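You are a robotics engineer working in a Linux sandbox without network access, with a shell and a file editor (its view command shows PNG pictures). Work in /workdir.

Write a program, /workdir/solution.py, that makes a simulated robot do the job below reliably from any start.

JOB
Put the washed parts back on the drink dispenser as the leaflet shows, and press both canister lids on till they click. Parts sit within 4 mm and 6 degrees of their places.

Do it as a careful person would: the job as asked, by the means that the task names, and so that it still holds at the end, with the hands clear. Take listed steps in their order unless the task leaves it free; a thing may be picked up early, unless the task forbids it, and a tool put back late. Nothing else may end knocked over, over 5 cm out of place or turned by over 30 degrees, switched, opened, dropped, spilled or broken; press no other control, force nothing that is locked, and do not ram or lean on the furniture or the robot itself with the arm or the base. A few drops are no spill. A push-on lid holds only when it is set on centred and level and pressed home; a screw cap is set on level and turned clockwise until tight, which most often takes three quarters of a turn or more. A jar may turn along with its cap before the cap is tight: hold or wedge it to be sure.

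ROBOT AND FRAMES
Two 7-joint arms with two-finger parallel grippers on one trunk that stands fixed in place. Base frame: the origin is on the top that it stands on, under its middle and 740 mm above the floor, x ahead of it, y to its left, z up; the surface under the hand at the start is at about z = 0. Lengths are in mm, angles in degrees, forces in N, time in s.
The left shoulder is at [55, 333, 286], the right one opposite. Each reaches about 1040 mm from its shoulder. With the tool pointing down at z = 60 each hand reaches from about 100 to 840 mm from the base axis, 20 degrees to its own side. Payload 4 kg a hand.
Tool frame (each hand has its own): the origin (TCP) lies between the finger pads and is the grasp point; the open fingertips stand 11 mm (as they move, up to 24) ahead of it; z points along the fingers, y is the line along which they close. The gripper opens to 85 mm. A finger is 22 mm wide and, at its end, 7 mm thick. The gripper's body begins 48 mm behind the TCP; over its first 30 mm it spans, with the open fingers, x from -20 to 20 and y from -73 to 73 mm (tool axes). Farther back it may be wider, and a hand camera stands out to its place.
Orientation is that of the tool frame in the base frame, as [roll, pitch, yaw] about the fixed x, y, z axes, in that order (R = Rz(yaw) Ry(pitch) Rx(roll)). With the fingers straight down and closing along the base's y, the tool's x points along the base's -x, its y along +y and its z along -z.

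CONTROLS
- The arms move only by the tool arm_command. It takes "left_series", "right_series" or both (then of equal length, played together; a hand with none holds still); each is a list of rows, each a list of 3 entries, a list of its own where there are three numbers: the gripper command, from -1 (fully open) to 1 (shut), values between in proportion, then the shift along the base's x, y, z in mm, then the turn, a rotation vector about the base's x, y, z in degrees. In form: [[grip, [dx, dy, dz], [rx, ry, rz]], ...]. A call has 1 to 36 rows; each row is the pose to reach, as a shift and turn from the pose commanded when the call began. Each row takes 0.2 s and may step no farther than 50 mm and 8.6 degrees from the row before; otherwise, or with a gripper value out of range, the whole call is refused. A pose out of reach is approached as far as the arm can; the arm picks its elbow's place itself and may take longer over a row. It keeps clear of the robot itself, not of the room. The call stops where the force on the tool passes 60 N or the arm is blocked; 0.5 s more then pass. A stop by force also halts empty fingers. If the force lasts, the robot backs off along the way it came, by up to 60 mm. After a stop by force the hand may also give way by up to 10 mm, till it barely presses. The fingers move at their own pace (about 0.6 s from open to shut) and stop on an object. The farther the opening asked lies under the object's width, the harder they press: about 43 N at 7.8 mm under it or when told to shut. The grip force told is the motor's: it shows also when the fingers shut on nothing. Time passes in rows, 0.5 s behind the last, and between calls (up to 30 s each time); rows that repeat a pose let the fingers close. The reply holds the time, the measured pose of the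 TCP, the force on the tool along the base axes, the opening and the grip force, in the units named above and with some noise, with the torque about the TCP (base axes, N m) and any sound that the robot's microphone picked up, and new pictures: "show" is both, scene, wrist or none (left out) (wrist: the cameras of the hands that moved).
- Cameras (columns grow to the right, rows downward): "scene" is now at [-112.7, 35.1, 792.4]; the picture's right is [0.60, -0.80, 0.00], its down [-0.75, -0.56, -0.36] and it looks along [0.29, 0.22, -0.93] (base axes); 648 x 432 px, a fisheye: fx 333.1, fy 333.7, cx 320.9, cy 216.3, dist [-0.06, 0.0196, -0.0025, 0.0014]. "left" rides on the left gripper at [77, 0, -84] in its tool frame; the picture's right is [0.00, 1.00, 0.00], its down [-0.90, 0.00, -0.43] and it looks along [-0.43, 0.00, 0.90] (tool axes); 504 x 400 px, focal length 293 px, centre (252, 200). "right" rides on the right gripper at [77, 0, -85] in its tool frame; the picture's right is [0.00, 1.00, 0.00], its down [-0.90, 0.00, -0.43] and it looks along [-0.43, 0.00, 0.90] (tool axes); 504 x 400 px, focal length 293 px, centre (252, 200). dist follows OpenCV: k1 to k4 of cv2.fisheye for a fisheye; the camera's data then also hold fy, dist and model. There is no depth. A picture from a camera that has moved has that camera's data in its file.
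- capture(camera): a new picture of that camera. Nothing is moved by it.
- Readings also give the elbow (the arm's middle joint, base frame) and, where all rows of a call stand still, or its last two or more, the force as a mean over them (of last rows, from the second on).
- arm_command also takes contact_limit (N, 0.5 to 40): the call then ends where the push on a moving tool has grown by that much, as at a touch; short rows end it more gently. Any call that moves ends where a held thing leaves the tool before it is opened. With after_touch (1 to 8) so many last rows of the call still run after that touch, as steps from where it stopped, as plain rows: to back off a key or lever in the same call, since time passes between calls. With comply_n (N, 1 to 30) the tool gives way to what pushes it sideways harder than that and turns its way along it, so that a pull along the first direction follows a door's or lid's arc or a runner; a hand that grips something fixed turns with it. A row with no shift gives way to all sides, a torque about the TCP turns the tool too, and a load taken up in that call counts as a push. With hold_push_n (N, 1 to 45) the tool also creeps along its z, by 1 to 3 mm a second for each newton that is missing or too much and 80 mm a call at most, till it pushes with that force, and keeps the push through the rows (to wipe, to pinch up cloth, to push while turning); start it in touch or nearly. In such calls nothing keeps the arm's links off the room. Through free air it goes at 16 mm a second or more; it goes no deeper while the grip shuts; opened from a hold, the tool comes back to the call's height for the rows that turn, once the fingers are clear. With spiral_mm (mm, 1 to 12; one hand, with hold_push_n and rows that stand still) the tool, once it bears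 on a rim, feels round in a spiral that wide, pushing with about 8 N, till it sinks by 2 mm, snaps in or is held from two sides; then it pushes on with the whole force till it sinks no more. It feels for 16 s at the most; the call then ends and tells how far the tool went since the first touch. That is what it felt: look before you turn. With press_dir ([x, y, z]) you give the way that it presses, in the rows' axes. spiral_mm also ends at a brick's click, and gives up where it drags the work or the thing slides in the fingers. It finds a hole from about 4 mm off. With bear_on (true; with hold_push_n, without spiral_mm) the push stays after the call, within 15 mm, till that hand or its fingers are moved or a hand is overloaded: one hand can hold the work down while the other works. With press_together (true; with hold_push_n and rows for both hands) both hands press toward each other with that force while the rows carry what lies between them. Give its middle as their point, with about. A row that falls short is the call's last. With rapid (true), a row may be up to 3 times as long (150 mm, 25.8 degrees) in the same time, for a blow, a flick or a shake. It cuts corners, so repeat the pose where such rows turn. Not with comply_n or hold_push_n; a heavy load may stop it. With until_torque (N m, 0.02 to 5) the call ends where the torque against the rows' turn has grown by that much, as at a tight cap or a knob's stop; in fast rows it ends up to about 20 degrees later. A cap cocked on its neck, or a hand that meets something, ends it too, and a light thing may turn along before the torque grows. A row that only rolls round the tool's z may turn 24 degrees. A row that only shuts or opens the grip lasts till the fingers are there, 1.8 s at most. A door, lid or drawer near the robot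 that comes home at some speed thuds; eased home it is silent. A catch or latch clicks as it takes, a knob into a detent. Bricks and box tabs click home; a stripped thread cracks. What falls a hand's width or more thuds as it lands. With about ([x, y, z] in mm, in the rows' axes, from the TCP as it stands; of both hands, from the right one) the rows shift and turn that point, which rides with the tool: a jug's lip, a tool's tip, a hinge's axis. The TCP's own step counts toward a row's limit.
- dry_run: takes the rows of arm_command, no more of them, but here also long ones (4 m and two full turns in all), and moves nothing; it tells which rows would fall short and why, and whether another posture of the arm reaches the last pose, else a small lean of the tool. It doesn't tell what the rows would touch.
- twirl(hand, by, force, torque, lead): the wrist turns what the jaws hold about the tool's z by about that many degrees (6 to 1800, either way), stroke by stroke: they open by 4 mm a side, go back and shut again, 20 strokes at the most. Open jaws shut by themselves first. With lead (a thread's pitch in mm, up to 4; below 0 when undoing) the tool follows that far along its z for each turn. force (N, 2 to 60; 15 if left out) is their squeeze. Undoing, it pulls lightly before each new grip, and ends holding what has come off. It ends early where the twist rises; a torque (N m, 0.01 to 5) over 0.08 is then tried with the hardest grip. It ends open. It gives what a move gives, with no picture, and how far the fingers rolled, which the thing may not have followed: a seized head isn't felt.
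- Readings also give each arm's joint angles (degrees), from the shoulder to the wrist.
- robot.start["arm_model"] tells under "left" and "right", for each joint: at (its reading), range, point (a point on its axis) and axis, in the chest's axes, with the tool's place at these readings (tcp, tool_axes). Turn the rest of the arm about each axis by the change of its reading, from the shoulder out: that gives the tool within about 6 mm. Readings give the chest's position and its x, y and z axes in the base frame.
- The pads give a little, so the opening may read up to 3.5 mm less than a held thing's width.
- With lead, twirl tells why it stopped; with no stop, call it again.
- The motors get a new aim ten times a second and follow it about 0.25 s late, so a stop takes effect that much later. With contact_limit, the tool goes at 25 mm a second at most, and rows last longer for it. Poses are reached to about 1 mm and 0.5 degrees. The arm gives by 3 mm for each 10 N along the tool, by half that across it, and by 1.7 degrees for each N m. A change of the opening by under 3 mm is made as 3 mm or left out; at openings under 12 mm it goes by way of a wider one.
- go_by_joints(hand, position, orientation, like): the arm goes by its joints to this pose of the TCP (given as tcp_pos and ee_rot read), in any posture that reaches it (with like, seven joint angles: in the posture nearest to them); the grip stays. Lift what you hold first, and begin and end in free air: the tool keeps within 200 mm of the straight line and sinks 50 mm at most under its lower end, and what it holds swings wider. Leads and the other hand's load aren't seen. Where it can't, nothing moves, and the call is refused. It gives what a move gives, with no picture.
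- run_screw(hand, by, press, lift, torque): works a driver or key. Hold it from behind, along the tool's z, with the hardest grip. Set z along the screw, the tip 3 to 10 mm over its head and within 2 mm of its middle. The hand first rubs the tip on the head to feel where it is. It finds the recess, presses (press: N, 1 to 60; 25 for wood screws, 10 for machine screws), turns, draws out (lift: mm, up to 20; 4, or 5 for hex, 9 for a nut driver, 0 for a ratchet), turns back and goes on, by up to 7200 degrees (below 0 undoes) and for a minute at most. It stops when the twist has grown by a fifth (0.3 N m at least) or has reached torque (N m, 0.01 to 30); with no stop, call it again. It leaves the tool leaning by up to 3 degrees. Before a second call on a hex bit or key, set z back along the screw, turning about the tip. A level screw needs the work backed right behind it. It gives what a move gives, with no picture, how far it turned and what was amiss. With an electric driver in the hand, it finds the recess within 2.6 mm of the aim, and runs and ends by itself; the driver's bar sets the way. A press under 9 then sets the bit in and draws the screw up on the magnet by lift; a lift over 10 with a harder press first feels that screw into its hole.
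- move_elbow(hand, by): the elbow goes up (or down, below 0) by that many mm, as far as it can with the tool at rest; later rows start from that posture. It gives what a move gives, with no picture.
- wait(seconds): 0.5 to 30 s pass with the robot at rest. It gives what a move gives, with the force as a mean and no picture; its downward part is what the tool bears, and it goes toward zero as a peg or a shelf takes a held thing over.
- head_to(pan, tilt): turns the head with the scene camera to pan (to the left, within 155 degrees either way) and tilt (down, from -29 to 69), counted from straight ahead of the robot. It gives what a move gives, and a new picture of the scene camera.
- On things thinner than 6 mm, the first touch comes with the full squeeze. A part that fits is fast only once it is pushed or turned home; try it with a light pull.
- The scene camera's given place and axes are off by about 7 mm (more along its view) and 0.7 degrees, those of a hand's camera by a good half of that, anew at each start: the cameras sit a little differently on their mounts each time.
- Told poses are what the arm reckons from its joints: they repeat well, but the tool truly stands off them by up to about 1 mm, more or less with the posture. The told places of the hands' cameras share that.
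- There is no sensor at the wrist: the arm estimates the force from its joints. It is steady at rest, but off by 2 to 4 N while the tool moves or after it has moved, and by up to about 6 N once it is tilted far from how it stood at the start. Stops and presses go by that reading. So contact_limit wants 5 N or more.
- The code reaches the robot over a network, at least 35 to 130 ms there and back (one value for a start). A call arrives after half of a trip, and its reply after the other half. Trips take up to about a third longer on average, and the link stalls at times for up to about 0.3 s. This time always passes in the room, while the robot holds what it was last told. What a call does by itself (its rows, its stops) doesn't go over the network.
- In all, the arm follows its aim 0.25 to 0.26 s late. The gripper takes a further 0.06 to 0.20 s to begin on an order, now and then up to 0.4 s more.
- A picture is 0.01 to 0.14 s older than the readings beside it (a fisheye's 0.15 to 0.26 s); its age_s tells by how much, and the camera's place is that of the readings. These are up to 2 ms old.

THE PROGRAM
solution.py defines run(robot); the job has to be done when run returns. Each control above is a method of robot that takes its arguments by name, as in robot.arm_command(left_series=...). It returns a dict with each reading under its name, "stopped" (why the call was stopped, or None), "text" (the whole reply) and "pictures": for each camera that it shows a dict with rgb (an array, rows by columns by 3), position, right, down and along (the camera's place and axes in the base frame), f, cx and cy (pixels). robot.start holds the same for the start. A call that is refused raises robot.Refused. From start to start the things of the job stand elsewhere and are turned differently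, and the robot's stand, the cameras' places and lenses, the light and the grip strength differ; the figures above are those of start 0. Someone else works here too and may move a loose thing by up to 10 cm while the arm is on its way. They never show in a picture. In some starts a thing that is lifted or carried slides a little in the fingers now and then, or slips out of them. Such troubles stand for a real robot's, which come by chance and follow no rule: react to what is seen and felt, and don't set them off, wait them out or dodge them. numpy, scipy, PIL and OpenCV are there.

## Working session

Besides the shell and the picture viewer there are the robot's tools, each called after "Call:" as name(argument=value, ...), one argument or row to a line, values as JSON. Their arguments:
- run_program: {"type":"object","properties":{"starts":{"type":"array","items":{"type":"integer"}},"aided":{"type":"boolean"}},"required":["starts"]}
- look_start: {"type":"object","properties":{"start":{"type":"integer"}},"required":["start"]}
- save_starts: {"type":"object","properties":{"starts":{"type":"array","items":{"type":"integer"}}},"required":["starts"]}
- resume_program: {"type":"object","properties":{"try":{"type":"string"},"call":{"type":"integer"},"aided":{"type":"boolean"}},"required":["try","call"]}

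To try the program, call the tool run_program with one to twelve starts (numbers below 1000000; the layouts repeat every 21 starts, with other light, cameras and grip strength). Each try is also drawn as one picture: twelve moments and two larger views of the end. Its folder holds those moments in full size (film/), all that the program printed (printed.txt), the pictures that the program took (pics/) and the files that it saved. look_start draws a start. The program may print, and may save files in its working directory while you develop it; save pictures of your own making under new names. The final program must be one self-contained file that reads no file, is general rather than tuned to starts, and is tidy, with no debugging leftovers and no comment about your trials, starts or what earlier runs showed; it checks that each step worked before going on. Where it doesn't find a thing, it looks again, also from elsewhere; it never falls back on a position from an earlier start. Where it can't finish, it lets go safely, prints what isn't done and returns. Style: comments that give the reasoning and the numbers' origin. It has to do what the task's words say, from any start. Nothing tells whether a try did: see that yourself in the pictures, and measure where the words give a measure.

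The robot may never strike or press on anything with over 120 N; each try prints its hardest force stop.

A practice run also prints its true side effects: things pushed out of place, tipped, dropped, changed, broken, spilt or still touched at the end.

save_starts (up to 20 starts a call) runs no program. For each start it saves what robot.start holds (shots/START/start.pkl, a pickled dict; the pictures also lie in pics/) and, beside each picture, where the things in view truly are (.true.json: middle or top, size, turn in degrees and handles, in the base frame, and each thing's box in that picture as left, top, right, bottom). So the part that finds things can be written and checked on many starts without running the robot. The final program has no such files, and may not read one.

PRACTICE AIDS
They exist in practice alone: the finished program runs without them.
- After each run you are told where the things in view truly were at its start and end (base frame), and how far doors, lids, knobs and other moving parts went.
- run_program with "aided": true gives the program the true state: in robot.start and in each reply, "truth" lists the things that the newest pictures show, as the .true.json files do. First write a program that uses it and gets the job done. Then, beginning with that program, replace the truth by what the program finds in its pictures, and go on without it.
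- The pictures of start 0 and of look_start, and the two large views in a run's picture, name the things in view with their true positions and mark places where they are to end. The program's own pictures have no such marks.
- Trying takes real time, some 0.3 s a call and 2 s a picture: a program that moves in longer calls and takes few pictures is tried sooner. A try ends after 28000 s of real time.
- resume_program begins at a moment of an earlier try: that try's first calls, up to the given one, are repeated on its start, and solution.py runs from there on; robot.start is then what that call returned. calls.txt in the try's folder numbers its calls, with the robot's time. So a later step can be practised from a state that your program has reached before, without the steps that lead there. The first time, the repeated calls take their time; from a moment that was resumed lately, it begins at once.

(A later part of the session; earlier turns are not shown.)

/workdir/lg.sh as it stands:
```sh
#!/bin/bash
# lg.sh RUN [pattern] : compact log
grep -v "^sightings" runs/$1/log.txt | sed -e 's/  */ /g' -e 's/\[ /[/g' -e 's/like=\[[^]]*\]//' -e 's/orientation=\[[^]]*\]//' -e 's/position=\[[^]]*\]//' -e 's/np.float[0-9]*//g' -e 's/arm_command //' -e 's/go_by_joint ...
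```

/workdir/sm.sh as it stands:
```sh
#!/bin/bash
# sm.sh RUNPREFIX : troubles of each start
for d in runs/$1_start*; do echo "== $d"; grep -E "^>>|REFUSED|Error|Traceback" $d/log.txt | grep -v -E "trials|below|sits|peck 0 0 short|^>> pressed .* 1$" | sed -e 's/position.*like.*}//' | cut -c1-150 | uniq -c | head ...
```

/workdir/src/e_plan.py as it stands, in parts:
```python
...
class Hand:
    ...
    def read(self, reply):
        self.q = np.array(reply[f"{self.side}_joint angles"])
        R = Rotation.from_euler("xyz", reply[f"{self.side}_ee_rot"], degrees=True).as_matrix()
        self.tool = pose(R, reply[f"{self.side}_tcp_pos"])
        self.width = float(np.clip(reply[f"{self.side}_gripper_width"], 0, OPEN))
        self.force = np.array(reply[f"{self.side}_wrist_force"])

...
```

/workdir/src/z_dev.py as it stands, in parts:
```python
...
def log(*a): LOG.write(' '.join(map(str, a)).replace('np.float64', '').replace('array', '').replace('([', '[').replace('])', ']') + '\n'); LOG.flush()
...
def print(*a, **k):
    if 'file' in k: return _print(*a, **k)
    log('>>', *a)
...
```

```bash
cd /workdir; ./sm.sh 026 20; ./lg.sh 026_start42 | grep -n -A60 "PLAN.*malt" | cut -c1-220 | head -120
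```

```text
== runs/026_start35
      2 >> the steam hood slipped out
      1 >> All parts are in place.
== runs/026_start40
      1 >> All parts are in place.
== runs/026_start41
      1 >> the cup grid slipped out
      1 >> All parts are in place.
== runs/026_start42
      2 >> the cup grid is not where it was
      2 >> the malt canister slipped out
     10 >> the hand did not get down to the malt canister
      1 >> Not done: malt canister, powder rotor, powder rotor, canister lid, canister lid
== runs/026_start44
      2 >> the drip pan is not where it was
      1 >> All parts are in place.
== runs/026_start45
      1 >> the cocoa canister slipped out
      1 >> powder rotor peck 1.5 0 short [ 0.3 -1.2  3.2 -0.1  0.2  0. ]
      1 >> powder rotor peck -1.5 0 short [ 0.7  0.6  2.3 -6.4 -0.2 -0.2]
      1 >> the powder rotor could not be set down
      1 >> the powder rotor is not where it was
      1 >> the canister lid slipped out
      1 >> All parts are in place.
== runs/026_start46
      1   REFUSED go_by_joints {'hand': 'right', ' it found no way there; nothing moved
      2 >> the steam hood is not where it was
      1 >> All parts are in place.
== runs/026_start47
      1 >> All parts are in place.
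402:PLAN 0.4s ('left', 'malt canister', 21, [-0. , -1.2, 87.4], [0.0, -0.21, -0.98], [-49.3, 22.9, 0. , 131.4, 3.6, 37.5, 7.6], [12.5, 8.1, 0. , 109.8, -2.7, 73.8, -11.6])
403- #216 468s J left    -> [312. 426. 340.] q [-19. -5. 2. 106. 0. 80. 3.] w 64.0 F [0.5 -2.3 -0.7] 
404- #217 469s J left    -> [205.8 516. 207.2] q [-50. 7. -0. 121. 2. 64. 10.] w 64.0 F [0.4 -0.1 0.5] 
405- #218 470s left 4 rows to -0.74 [0. 0. 0.] [0. 0. 0.] -> [206. 516. 207.2] q [-49. 7. -0. 121. 2. 64. 9.] w 74.0 F [0.4 -0.1 0.4] 
406- #219 470s capture camera=left 
407- view 73 left [279.3 570.9 277.1]
408-refresh 0.3s True malt canister [206.3 515.6 -0. ] [0.68, 1.0] ([0. , 1. , -0. , 0.3], 0)
409- #220 473s left 9 rows to -0.74 [-0.7 -1.2 -95.8] [0.1 -0.1 -0.2] cl=8 -> [205.4 514.8 111.8] q [-49. 19. 1. 130. 3. 43. 8.] w 74.0 F [-0.3 -0.6 1.7] 
410- #221 473s capture camera=left 
411- view 74 left [278.7 569.7 181.7]
412->> below ((0.6728809021496862), (1.0)) [0. -0.6 -0. 0. 0. 0. ]
413- #222 474s left 2 rows to -0.74 [-0.1 -0.6 -24.4] [0.1 -0.1 -0.2] cl=8 -> [205.1 514.2 87.3] q [-49. 23. 1. 132. 3. 37. 8.] w 74.0 F [0.4 -0.7 1.3] 
414- #223 475s capture camera=left 
415- view 75 left [278.5 568.8 157.3]
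416->> below ((0.6323143455369477), (1.0)) [-0.2 0.2 -0. 0. 0. 0.1]
417- #224 476s left 4 rows to 1.00 [0. 0. 0.] [0. 0. 0.] -> [205.1 514.2 87.6] q [-49. 23. 1. 132. 3. 37. 8.] w 58.0 F [0.5 -0.6 0.9] 
418- #225 477s left 10 rows to 1.00 [0.1 0.2 119.8] [0. 0.1 0.2] -> [205.7 514.2 141.7] q [-48. 14. 1. 128. 3. 50. 9.] w 8.4 F [-0.7 -0.6 -0.5] stopped in row 5 (left hand): the held thing left the tool; the commanded po
419- #226 478s wait seconds=0.5 
420->> the malt canister slipped out
421- #227 478s capture camera=left 
422- view 76 left [279.2 568.8 212. ]
423- #228 481s J left    -> [236.9 676.9 315.5] q [-61. 11. 3. 92. -0. 76. 0.] w 0.0 F [0. -1.6 -0.5] 
424- #229 482s left 4 rows to -1.00 [0. 0. 0.] [0. 0. 0.] -> [236.8 677.3 315.3] q [-61. 11. 3. 92. -0. 76. 0.] w 85.2 F [-0.4 -1.4 -0.1] 
425- #230 483s capture camera=left 
426- view 77 left [272.7 742.5 403.2]
427-fallen 20.8s 0.29 ([218. , 521.8, -0. ], [0.0, 0.0, 1.0], ([-0.5, 0.6, -0. , 0. ], 0))
428->> sits [-266.6 -107. -0. -0. -0. 36.9] -164.99999195131477
429:PLAN 0.4s ('left', 'malt canister', 21, [-0. , -1.2, 87.4], [0.0, -0.21, -0.98], [-48.1, 23.7, 0. , 129.6, 3.7, 38.5, 7.9], [12.5, 8.1, 0. , 109.8, -2.7, 73.8, -11.6])
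430- #231 514s left 4 rows to -0.51 [0. 0. 0.] [0. 0. 0.] -> [236.8 677.3 315.3] q [-61. 11. 3. 92. -0. 76. 0.] w 64.3 F [-0.4 -1.7 -0.1] 
431- #232 515s J left    -> [364.1 463.5 300.8] q [-25. 9. 0. 99. -1. 79. -6.] w 64.3 F [0.4 1.6 1. ] 
432- #233 517s J left    -> [324.5 255.6 289.2] q [7. 6. -6. 105. -2. 81. -13.] w 64.3 F [1.2 1.6 0.4] 
433- #234 518s capture camera=left 
434- view 78 left [415.9 253.2 359.2]
435-preview ('dispenser', [-0.2, 0.6, -0. , -0. ])
436- #235 520s J left    -> [312. 426.5 340.1] q [-18. -5. 2. 106. 0. 80. -13.] w 64.3 F [0.6 -1.2 -0.3] 
437- #236 521s J left    -> [216.9 521.2 207.6] q [-48. 8. -0. 119. 2. 64. 10.] w 64.3 F [1.2 -1. 0.9] 
438- #237 522s left 4 rows to -0.74 [0. 0. 0.] [0. 0. 0.] -> [217. 521.3 207.5] q [-48. 8. -0. 119. 3. 64. 10.] w 74.4 F [1. -1. 0.9] 
439- #238 522s capture camera=left 
440- view 79 left [291.5 573.9 277.8]
441-refresh 0.2s True malt canister [218.1 522.2 -0. ] [0.69, 1.0] ([-0.4, 1. , -0. , -0. ], 0)
442- #239 526s left 9 rows to -0.74 [0.2 0.2 -96.1] [-0.1 0.2 0.1] cl=8 -> [217.2 521.2 111.4] q [-47. 20. 1. 128. 3. 44. 8.] w 74.4 F [0.4 -0.5 0.6] 
443- #240 526s capture camera=left 
444- view 80 left [292.4 574.1 180.8]
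445->> below ((0.6730237852832675), (1.0)) [-0.1 -0.4 -0. 0. 0. -0. ]
446- #241 527s left 2 rows to -0.74 [-0.2 -0.1 -24. ] [0.2 -0.4 0.1] cl=8 -> [216.6 521. 87.1] q [-48. 24. 1. 130. 3. 38. 8.] w 74.4 F [-0.6 -0.7 0.8] 
447- #242 527s capture camera=left 
448- view 81 left [290.6 574.2 157.6]
449->> below ((0.6151379338567468), (1.0)) [-0.1 -0.1 -0. 0. 0. 0. ]
450- #243 529s left 4 rows to 1.00 [0. 0. 0.] [0. 0. 0.] -> [216.4 520.9 87.2] q [-48. 24. 1. 130. 3. 38. 8.] w 58.0 F [-0.8 -0.6 1.1] 
451- #244 531s left 10 rows to 1.00 [0.6 0.1 120.2] [-0.1 0.2 -0.4] -> [217.8 520.5 207.6] q [-47. 8. 1. 119. 2. 64. 10.] w 58.0 F [0.6 -0.5 -1.4] 
452- #245 533s J left    -> [415.2 493.3 227.6] q [-24. 20. 0. 98. 1. 68. -2.] w 58.0 F [-1.4 -0.5 0.2] 
453- #246 535s J left    -> [580.5 329.8 240.3] q [-0. 32. 0. 76. 0. 73. -12.] w 58.0 F [-0.8 0.9 -0.9] 
454- #247 536s J left    -> [548.2 312.3 253. ] q [1. 28. -1. 80. -0. 74. -12.] w 4.0 F [1.1 0.1 0.4] stopped (left hand): the held thing left the tool; the commanded pose is now the measured one heard: thud
455- #248 536s wait seconds=0.5 
456->> the malt canister slipped out
457- #249 537s capture camera=left 
458- view 82 left [624.8 325.4 337. ]
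459- #250 539s J left    -> [580. 330.2 315.3] q [-0. 30. -0. 65. 0. 85. 0.] w 0.0 F [-0.1 -2.2 -1.7] 
460- #251 540s left 4 rows to -1.00 [0. 0. 0.] [0. 0. 0.] -> [580.1 330.1 314.9] q [-0. 30. -0. 65. 0. 85. 0.] w 84.8 F [0. -2.2 -1.8] 
461- #252 541s capture camera=left 
462- view 83 left [655.3 327.9 402.1]
463-fallen 32.1s 0.36 ([584.2, 353.8, 28.1], [-0.37, 0.93, 0.01], ([56.1, -7. , 28.1, 106.1], 90))
464->> sits [-98.3 258.8 -0. -0. -0. -21.5] -107.59577670826555
465:PLAN 0.2s ('left', 'malt canister', 48, [5.4, 40.5, 94.7], [-0.41, 0.0, -0.91], [-42.8, 70.7, 0. , 75.6, -59.7, 80.3, 148.8], [33.7, 12.9, 0. , 106.3, 20.5, 75.6, 48.6])
466- #253 589s J left    -> [563. 363.4 198.2] q [-23. 44. -2. 72. -28. 85. 70.] w 84.8 F [-0.7 -1.8 -1. ] 
467- #254 592s J left    -> [586.5 456.9 149. ] q [-44. 58. -2. 78. -57. 84. 140.] w 84.8 F [-0.3 -1. -1.9] 
468- #255 593s left 4 rows to 0.48 [0. 0. 0.] [0. 0. 0.] -> [586.1 456.7 148.3] q [-44. 58. -2. 79. -57. 84. 140.] w 22.0 F [0.4 -0.4 -1.7] 
469- #256 593s capture camera=left 
470- view 84 left [564.9 500.1 252.9]
471->> below ((0.7448408976800659), (0.5896414342629482)) [-0.5 -2.2 -0.8 -1.1 0.5 -0.1]
472- #257 596s left 9 rows to 0.48 [-0.2 -2.1 -92.2] [-1.1 0.3 -0.2] cl=8 -> [586. 454.8 77.3] q [-44. 67. -2. 77. -58. 82. 145.] w 22.0 F [-0.7 0. 0.3] stopped in row 8 (left hand): the force on the tool changed by as m
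473- #258 597s left 6 rows to 0.48 [-0.1 -0.2 68.8] [0.1 0.2 0.3] -> [585.7 454.6 146. ] q [-45. 59. -3. 79. -57. 84. 140.] w 22.0 F [0.7 -0.3 -2.3] 
474->> the hand did not get down to the malt canister
475:PLAN 0.2s ('left', 'malt canister', 49, [5.4, -40.5, 94.7], [-0.41, 0.0, -0.91], [-46.1, 66.8, 0. , 92.5, -59.3, 75.9, 160.3], [42.2, 4.9, 0. , 116.3, 18.1, 76.2, 40.8])
476- #259 598s J left    -> [510.5 424.4 146.9] q [-48. 53. -2. 96. -57. 80. 151.] w 22.0 F [1.5 0.9 -2.5] 
477- #260 599s capture camera=left 
478- view 85 left [489.3 470. 250.5]
479->> below ((0.7214067776675496), (0.5594855305466238)) [1. 0.8 0. 0.8 -0.6 0.1]
480- #261 601s left 9 rows to 0.48 [1. 0.7 -90. ] [0.8 -0.2 -0.1] cl=8 -> [511.8 425.4 77.7] q [-47. 61. -2. 95. -57. 76. 157.] w 22.0 F [0.3 -0.2 -0.1] stopped in row 8 (left hand): the force on the tool changed by as m
481- #262 602s left 6 rows to 0.48 [-0.3 -0.3 69.2] [0.1 -0. 0.3] -> [511. 424.5 146.3] q [-48. 52. -3. 97. -56. 79. 151.] w 22.0 F [-0.3 1.2 -2.9] 
482->> the hand did not get down to the malt canister
483:PLAN 0.2s ('left', 'malt canister', 53, [7.8, 40.5, 94.2], [-0.59, 0.0, -0.81], [-39.6, 63.4, 0. , 80.9, -55. , 70.1, 144.2], [40.6, 19.6, 0. , 103.7, 26.7, 82.8, 39.7])
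484- #263 603s J left    -> [587.2 454.4 150.2] q [-39. 52. 0. 81. -52. 77. 135.] w 22.0 F [0.5 0.4 -1.7] 
485- #264 604s capture camera=left 
486- view 86 left [574.3 477.5 262.3]
487->> below ((0.7468447668026503), (0.6055776892430279)) [-0.8 -0.7 0.5 -0.6 0.5 -0.4]
488- #265 606s left 9 rows to 0.48 [-0.4 -0.1 -90.8] [-0.6 0.4 -0. ] cl=8 -> [586.4 454.6 80.9] q [-40. 59. -1. 81. -53. 72. 140.] w 22.0 F [-0.2 0.1 0.5] stopped in row 8 (left hand): the force on the tool changed by as
489- #266 607s left 6 rows to 0.48 [0.4 -0.3 68.5] [-0.3 0. -0.2] -> [586.4 454.8 148.9] q [-40. 52. -1. 81. -51. 77. 134.] w 22.0 F [0.8 0.6 -2. ] 
490->> the hand did not get down to the malt canister
491:PLAN 0.2s ('left', 'malt canister', 53, [7.8, -40.5, 94.2], [-0.59, 0.0, -0.81], [-42.5, 58.7, 0. , 97.5, -56.4, 65.2, 155.2], [49.4, 12.9, 0. , 113.5, 22.7, 83. , 31.9])
492- #267 608s J left    -> [511.5 424.8 149.2] q [-43. 45. -1. 98. -52. 72. 144.] w 22.0 F [1.4 0.3 -1.5] 
493- #268 609s capture camera=left 
494- view 87 left [499.3 448.8 261.2]
495->> below ((0.7682767279287847), (0.6493506493506493)) [1.2 0.7 0.1 0.1 -0.4 0.4]
496- #269 611s left 9 rows to 0.48 [0.5 -0.3 -89.9] [-0. -0.4 0.3] cl=8 -> [511.9 424.6 80.6] q [-43. 53. -1. 98. -54. 67. 151.] w 22.0 F [0.4 -0.9 0.8] stopped in row 8 (left hand): the force on the tool changed by as m
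497- #270 612s left 6 rows to 0.48 [0.1 -0.1 68.7] [0.1 -0.1 0.4] -> [511.5 424.3 149. ] q [-44. 45. -2. 99. -52. 72. 144.] w 22.0 F [-0.3 0.3 -2.9] 
498->> the hand did not get down to the malt canister
499:PLAN 0.2s ('left', 'malt canister', 59, [7.8, 40.5, 94.2], [-0.59, 0.0, -0.81], [-39.7, 63.7, 0. , 80.6, -55.1, 70.5, -35.9], [40.6, 19.6, 0. , 103.7, 26.7, 82.8, -140.3])
500- #271 618s J left    -> [587.1 455. 149.6] q [-39. 52. 1. 82. -53. 77. -45.] w 22.0 F [0.2 -0.9 -1.8] 
501- #272 618s capture camera=left 
502- view 88 left [546.1 562.2 140.3]
503->> below ((0.7643672558220214), (0.7212543554006968)) [-1.9 -0.4 -0.8 0.8 1.1 -0.5]
504- #273 621s left 9 rows to 0.48 [-0.9 -0.6 -89.5] [0.7 1.2 -0.7] cl=8 -> [586.4 454.4 80.8] q [-39. 59. 1. 80. -53. 74. -41.] w 22.0 F [0.4 0. 0.6] stopped in row 8 (left hand): the force on the tool changed by as muc
505- #274 622s left 6 rows to 0.48 [-0.2 0. 69.3] [0.3 -0.2 0.3] -> [585.7 454.5 149.8] q [-38. 51. 2. 81. -52. 77. -46.] w 22.0 F [0.3 0.3 -2.3] 
506->> the hand did not get down to the malt canister
507:PLAN 0.2s ('left', 'malt canister', 54, [7.8, -40.5, 94.2], [-0.59, 0.0, -0.81], [-42.2, 58. , 0. , 97.7, -55.8, 64.5, -25.8], [49.4, 12.9, 0. , 113.5, 22.7, 83. , -148.1])
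508- #275 623s J left    -> [510.6 425. 151.6] q [-41. 44. 1. 98. -52. 72. -37.] w 22.0 F [1.3 0.7 -1.6] 
509- #276 623s capture camera=left 
510- view 89 left [470.2 532.7 145.1]
511->> below ((0.7681274551403193), (0.7482758620689656)) [1.3 0.2 0.3 -0.1 -0.5 0.3]
512- #277 626s left 9 rows to 0.48 [1.2 -0.5 -91.4] [-0.5 -0.4 -0.1] cl=8 -> [512. 423.9 80.8] q [-42. 53. 0. 99. -55. 68. -29.] w 22.0 F [0.8 0.6 0.9] stopped in row 8 (left hand): the force on the tool changed by as mu
513- #278 627s left 6 rows to 0.48 [-0.2 0.6 69.4] [0.4 0. 0.3] -> [511.5 424.9 150.1] q [-41. 44. 1. 98. -52. 73. -36.] w 22.0 F [-0.8 -0.6 -2. ] 
514->> the hand did not get down to the malt canister
515:PLAN 0.3s ('left', 'malt canister', 89, [5.4, 40.5, 94.7], [-0.41, 0.0, -0.91], [-42.6, 70.8, 0. , 75.4, -59.5, 80.4, 148.1], [33.7, 12.9, 0. , 106.3, 20.5, 75.6, 48.6])
516- #279 633s J left    -> [586.3 455.2 147.6] q [-44. 58. -3. 79. -57. 84. 139.] w 22.0 F [1.5 0.5 -1.7] 
517- #280 634s capture camera=left 
518- view 90 left [566.3 499.1 252.2]
519->> below ((0.750617705657711), (0.6086956521739131)) [0.1 -0.7 -0. -0.6 0.1 -0.2]
520- #281 637s left 9 rows to 0.48 [1. -0.7 -91. ] [-0.6 -0. -0. ] cl=8 -> [588.1 454.7 77.5] q [-44. 66. -2. 77. -58. 81. 144.] w 22.0 F [-0.2 -1.2 0.2] stopped in row 8 (left hand): the force on the tool changed by as 
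521- #282 638s left 6 rows to 0.48 [-0.8 -0.2 69.1] [-0.1 0.1 -0. ] -> [586.9 454.1 146.5] q [-44. 59. -3. 79. -57. 84. 139.] w 22.0 F [0.1 0.2 -3.1] 
```

View /workdir/runs/026_start42/film.png

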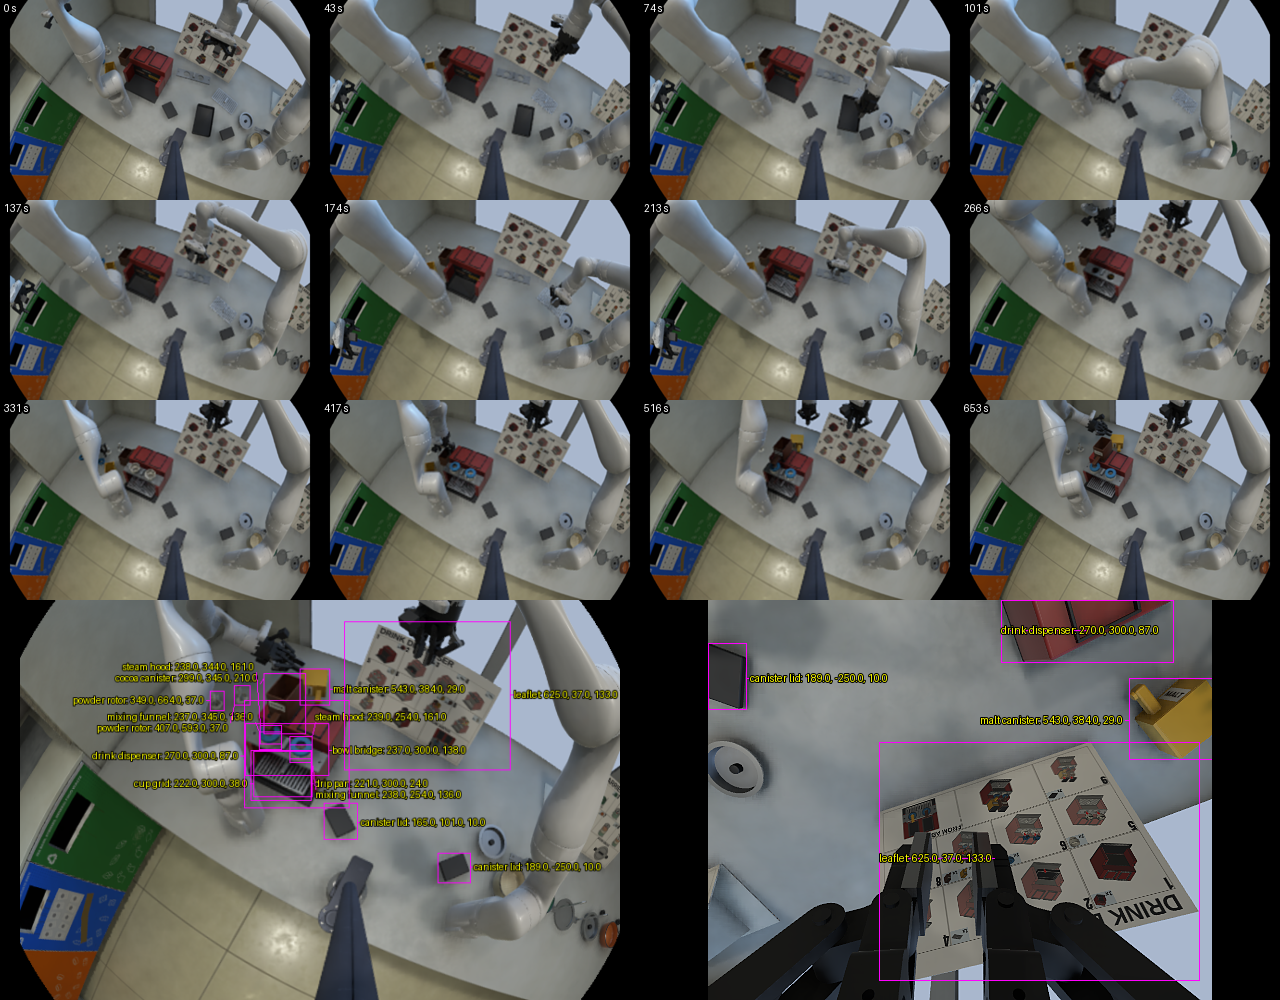

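```bash
cd /workdir && python3 - <<'EOF'
import glob,re
n=0;runs=0
for f in sorted(glob.glob('runs/0[12]*/log.txt')):
    L=open(f).read().split('\n'); 
    if not any('PLAN' in l for l in L): continue
    runs+=1
    for i,l in enumerate(L):
        if 'slipped out' in l and l.startswith('>>'):
            prev=[x for x in L[max(0,i-3):i] if 'left the tool' in x or 'w 0' in x]
            m=prev and re.search(r'-> \[(.*?)\]',prev[0])
            nxt=''
            for x in L[i+1:]:
                if x.startswith('PLAN'): break
                if x.startswith('fallen'): nxt=x
            print(f[5:16],l[7:-12],m and m[1].split(), 'J' if prev and 'go_by' in prev[0] else 'r', re.sub(r'\s+',' ',nxt)[12:110]); n+=1
print(n,runs)
EOF
```

```text
017_start2/ steam hood ['208.7', '107.6', '64.8'] r 
018_start4/ drip pan ['251.6', '257.7', '149.5'] r 
021_start15 steam hood ['283.6', '982.3', '106.7'] r 0.19 ([288.1, 983.6, 0.3], [-0.01, -0.08, 1.0], ([ 1.1, -0.4, 0.3, -5. ], 0))
021_start4/ cup grid ['298.7', '337.3', '103.2'] r  0.22 ([298. , 335.3, 1.6], [-0.0, -0.01, 1.0], ([ 0. , 0.3, 1.6, -0.1], 0))
021_start4/ canister lid ['459.1', '327.3', '262.3'] J 0.29 ([341.5, 331. , -1.1], [-0.06, 0.05, 1.0], ([-0.5, 0. , -1.1, 0.4], 0))
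022_start21 cup grid ['349.5', '94.1', '258.5'] J  0.25 ([376.9, 91.1, 18. ], [-0.21, 0.05, 0.98], ([ 0.9, -0.9, 18. , -0.3], 12))
022_start21 steam hood ['231.', '830.', '336.9'] r 0.25 ([155.2, 889.1, -0. ], [0.0, -0.0, 1.0], ([ 1.2, -1.9, -0. , -2. ], 0))
022_start32 drip pan ['249.', '186.3', '156.8'] J  0.2 ([254.9, 226.6, -0. ], [-0.0, -0.0, 1.0], ([ 0.9, -0.4, -0. , -0.1], 0))
022_start32 drip pan ['218.9', '646.', '226.6'] r  0.09 ([263.7, 649.3, 14.7], [0.01, 0.02, 1.0], ([-2.3, 0.3, 2.7, -1.1], 3))
022_start32 cocoa canister ['291.9', '820.4', '142.3'] r  0.21 ([331.5, 825.4, -0. ], [-0.0, -0.0, 1.0], ([-1.1, 0.2, -0. , -0.4], 0))
022_start37 canister lid ['424.', '469.7', '341.1'] J 0.31 ([422.8, 469.7, -0. ], [-0.0, 0.0, 1.0], ([-0.2, -1.3, -0. , -0.3], 0))
022_start37 canister lid ['437.3', '473.5', '241.5'] J 0.32 ([437.7, 472.6, -0. ], [0.0, 0.0, 1.0], ([ 0.7, -1.4, -0. , -0.5], 0))
024_start22 drip pan [] r  0.0 None
024_start25 cocoa canister ['152.', '772.5', '263.5'] J  0.24 ([149.1, 773.5, -0. ], [-0.0, -0.0, 1.0], ([ 0.5, 0.7, -0. , 0.2], 0))
024_start28 cocoa canister ['293.8', '805.4', '255.'] J  0.22 ([291.3, 809.7, -0. ], [0.0, 0.0, 1.0], ([-0.3, -0.5, -0. , -0.4], 0))
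024_start28 cocoa canister ['290.1', '812.3', '168.8'] r  0.21 ([291.6, 808.5, -0. ], [0.0, 0.0, 1.0], ([ 0. , 0.3, -0. , -0.1], 0))
024_start29 powder rotor ['273.8', '828.5', '195.9'] J  0.2 ([274.7, 827.8, 0. ], [-0.0, 0.0, 1.0], ([ 0.7, -0.2, 0. , -1.4], 0))
024_start29 canister lid ['461.3', '219.5', '144.8'] J 0.36 ([459.3, 215.9, 0. ], [0.0, 0.0, 1.0], ([0.3, 0.9, 0. , 0.4], 0))
024_start29 canister lid ['458.7', '215.4', '148.2'] J 0.36 ([460.6, 214.9, -0. ], [0.0, 0.0, 1.0], ([-0.4, -0.1, -0. , 0.2], 0))
024_start29 canister lid ['435.6', '481.7', '326.'] J 0.37 ([447.1, 468.2, 0. ], [-0.0, 0.0, 1.0], ([ 0.1, -0.8, 0. , 0.2], 0))
024_start30 bowl bridge ['343.3', '190.', '81.7'] r  0.26 ([342.3, 192.5, 0. ], [-0.0, 0.0, 1.0], ([ 0.3, -0.5, 0. , -0.2], 0))
025_start35 drip pan ['220.1', '346.', '124.5'] r 0.0 None
025_start36 powder rotor ['110.7', '809.6', '134.7'] r  0.1 ([107.8, 810.1, -0. ], [0.0, -0.0, 1.0], ([-0.2, 0.1, -0. , -0. ], 0))
025_start36 powder rotor ['108.2', '811.', '178.9'] r  0.12 ([106.6, 811. , -0. ], [0.0, -0.0, 1.0], ([-0.4, -0. , -0. , -0.1], 0))
025_start39 cup grid ['362.1', '60.4', '151.2'] r  0.29 ([356.6, 53.9, 0. ], [-0.0, -0.0, 1.0], ([ 0.6, 0.9, 0. , -0.3], 0))
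025_start39 canister lid ['309.', '154.5', '271.4'] J 0.32 ([309.3, 111.9, -0. ], [0.0, 0.0, 1.0], ([ 0.3, 1.9, -0. , -0.5], 0))
026_start35 steam hood ['366.8', '849.', '346.5'] J 0.3 ([360.4, 849.6, 0. ], [0.0, -0.0, 1.0], ([-0.6, -0.4, 0. , -0. ], 0))
026_start35 steam hood ['363.', '848.4', '145.9'] r 0.29 ([379. , 830.2, -0. ], [0.0, 0.0, 1.0], ([-0. , -0.8, -0. , 0. ], 0))
026_start41 cup grid ['150.4', '44.1', '126.4'] r  0.26 ([150.1, 38.4, 0. ], [0.0, -0.0, 1.0], ([ 0.1, -0.6, 0. , 0.1], 0))
026_start42 malt canister ['205.7', '514.2', '141.7'] r  0.29 ([218. , 521.8, -0. ], [0.0, 0.0, 1.0], ([-0.5, 0.6, -0. , 0. ], 0))
026_start42 malt canister ['548.2', '312.3', '253.'] J  0.36 ([584.2, 353.8, 28.1], [-0.37, 0.93, 0.01], ([ 56.1, -7. , 28.1, 106.1], 90))
026_start45 cocoa canister ['288.', '809.5', '173.4'] r  0.24 ([300.5, 800.8, -0. ], [-0.0, 0.0, 1.0], ([-0.2, 0.2, -0. , 0.4], 0))
026_start45 canister lid ['220.', '82.9', '183.2'] J 0.34 ([207.9, 74.1, -0. ], [-0.0, 0.0, 1.0], ([-0.1, 0.1, -0. , 0.2], 0))
33 42
```

```bash
cd /workdir && for r in 026_start42 026_start44 026_start46; do echo == $r; ./lg.sh $r "PLAN|refresh|below|not where|fallen" | grep -B7 -A3 "not where" | cut -c1-170; done
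```

```text
== 026_start42
PLAN 1.0s ('right', 'drip pan', 42, [5.4, -49.7, 34.7], [-0.41, 0.0, -0.91], [38.3, 37.9, 0. , 125. , -16.1, 40. , -11.5], [77.2, 47.2, 0. , 93.4, -18.7, 16.9, -149.9])
refresh 0.5s True drip pan [197.7 -91.6 -0. ] [0.71, 0.7] ([-1.3, 0.4, -0. , 0.2], 0)
>> below ((0.4391785041546833), (0.63)) [0.5 0.4 0. 0. 0. -0.2]
>> below ((0.43208173779618225), (0.5334928229665071)) [-0.2 0.3 0. -0. 0. 0.3]
PLAN 0.7s ('right', 'cup grid', 43, [0. , -2. , 32.5], [0.0, 0.0, -1.0], [25.1, 34.3, 0. , 123.8, 0. , 21.9, -40.1], [75.8, 59.8, 0. , 54.3, 0. , 66. , 104.5])
refresh 0.5s True cup grid [375. -174.2 -0. ] [0.71, 1.0] ([-1. , 0.8, -0. , 0.4], 0)
>> below ((0.036974734513017665), (0.8328025477707006)) [0.2 0.6 -0. 0. -0. -1.2]
>> the cup grid is not where it was
PLAN 0.9s ('right', 'cup grid', 42, [0. , -2. , 32.5], [0.0, 0.0, -1.0], [26.3, 34. , 0. , 124.6, -0. , 21.4, 139.1], [75.8, 59.8, 0. , 54.3, 0. , 66. , 104.5])
refresh 1.2s True cup grid [316.2 -186.6 0. ] [0.71, 1.0] ([1.2, -0.6, 0. , 0.3], 0)
>> the cup grid is not where it was
PLAN 1.1s ('right', 'cup grid', 38, [0. , -2. , 32.5], [0.0, 0.0, -1.0], [29.3, 30.9, 0. , 135.1, 0. , 14. , 134. ], [75.7, 59.5, 0. , 54.9, 0. , 65.6, 104.3])
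refresh 0.6s True cup grid [316.6 -187. -0. ] [0.72, 1.0] ([1.6, -1. , -0. , 0.4], 0)
>> below ((0.6719970430876815), (0.8437001594896332)) [-0.6 1.2 -0. -0. -0. -0. ]
== 026_start44
PLAN 0.7s ('right', 'drip pan', 59, [-55.2, -49.7, 34.1], [-0.21, 0.0, -0.98], [61.5, 34.1, 0. , 126.8, 32.2, 22.9, -123.2], [80.5, 65.8, 0. , 44.5, -2.4, 57.9, 10.7])
refresh 0.2s True drip pan [203. -79.1 -0. ] [0.53, 0.75] ([0. , 0.9, -0. , -0.5], 0)
>> below ((-0.016303908638425617), (0.5718157181571816)) [0.3 0.3 -0. 0. -0. 0. ]
>> the drip pan is not where it was
PLAN 0.8s ('right', 'drip pan', 70, [-55.2, -49.7, 34.1], [-0.21, 0.0, -0.98], [61.4, 34.1, 0. , 126.8, 32.2, 22.9, 56.9], [88.6, 66.8, 25. , 44.9, -28.7, 60.7, -158.5])
refresh 0.2s False drip pan [203. -79.1 -0. ] [-0.01, 0.56] ([77. , 13.9, -0. , 1.5], 0)
>> the drip pan is not where it was
fallen 14.4s 0.0 None
fallen 29.0s 0.19 ([125.7, -92.9, -0. ], [0.0, 0.0, 1.0], ([-0.3, 0.1, -0. , 0.2], 0))
PLAN 2.1s ('right', 'drip pan', 61, [-55.2, -49.7, 34.1], [-0.21, 0.0, -0.98], [73.1, 32. , 0. , 134.5, 35.2, 20.3, -139.7], [80.6, 66.1, 0. , 43.9, -2.3, 58.2, 10.2])
== 026_start46
PLAN 0.5s ('left', 'mixing funnel', 35, [3.8, 0. , 59.1], [-0.41, 0.0, -0.91], [-64.9, 67.2, 0. , 42.7, 19.2, 52.9, -49.4], [-32.5, 19.5, 0. , 116.9, 19.9, 61.8, -144.8])
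refresh 0.1s True mixing funnel [316.7 1074. -0. ] [0.66, 1.0] ([-0.3, -0. , -0. , -0. ], 0)
>> below ((0.5992533565568492), (1.0)) [0.1 0.6 -0. -0. 0. 0. ]
>> below ((0.5247117133075588), (1.0)) [-0.3 -0. -0. 0. 0. -0. ]
PLAN 1.1s ('left', 'steam hood', 23, [0. , 0. , 29.4], [0.0, 0.0, -1.0], [-41.5, 51.8, 0. , 79.4, 0. , 48.8, -108.5], [-60.8, 16.3, 0. , 113.1, -0. , 50.5, -149.2])
refresh 0.1s True steam hood [484.7 705.5 -0. ] [0.62, 1.0] ([-0.3, -0.5, -0. , 0. ], 0)
>> below ((0.0067558838325257635), (1.0)) [-0. 0.3 -0. -0. 0. 0. ]
>> the steam hood is not where it was
PLAN 0.7s ('left', 'steam hood', 24, [0. , 0. , 29.4], [0.0, 0.0, -1.0], [-41.6, 51.8, 0. , 79.5, 0. , 48.8, -93.4], [-60.8, 16.3, 0. , 113.1, -0. , 50.5, -134.2])
refresh 0.1s True steam hood [570.6 698.5 -0. ] [0.63, 0.96] ([-0.4, 0.5, -0. , 0. ], 0)
>> the steam hood is not where it was
PLAN 0.6s ('left', 'steam hood', 24, [0. , 0. , 29.4], [0.0, 0.0, -1.0], [-35.9, 59.1, 0. , 62.2, 0. , 58.8, -99.1], [-60.8, 16.4, 0. , 113.1, -0. , 50.6, -134.2])
refresh 0.1s True steam hood [570.7 698.3 -0. ] [0.64, 1.0] ([-0.3, 0.3, -0. , -0. ], 0)
>> below ((0.5419594324856513), (1.0)) [0.2 0.6 -0. 0. 0. -0. ]
```

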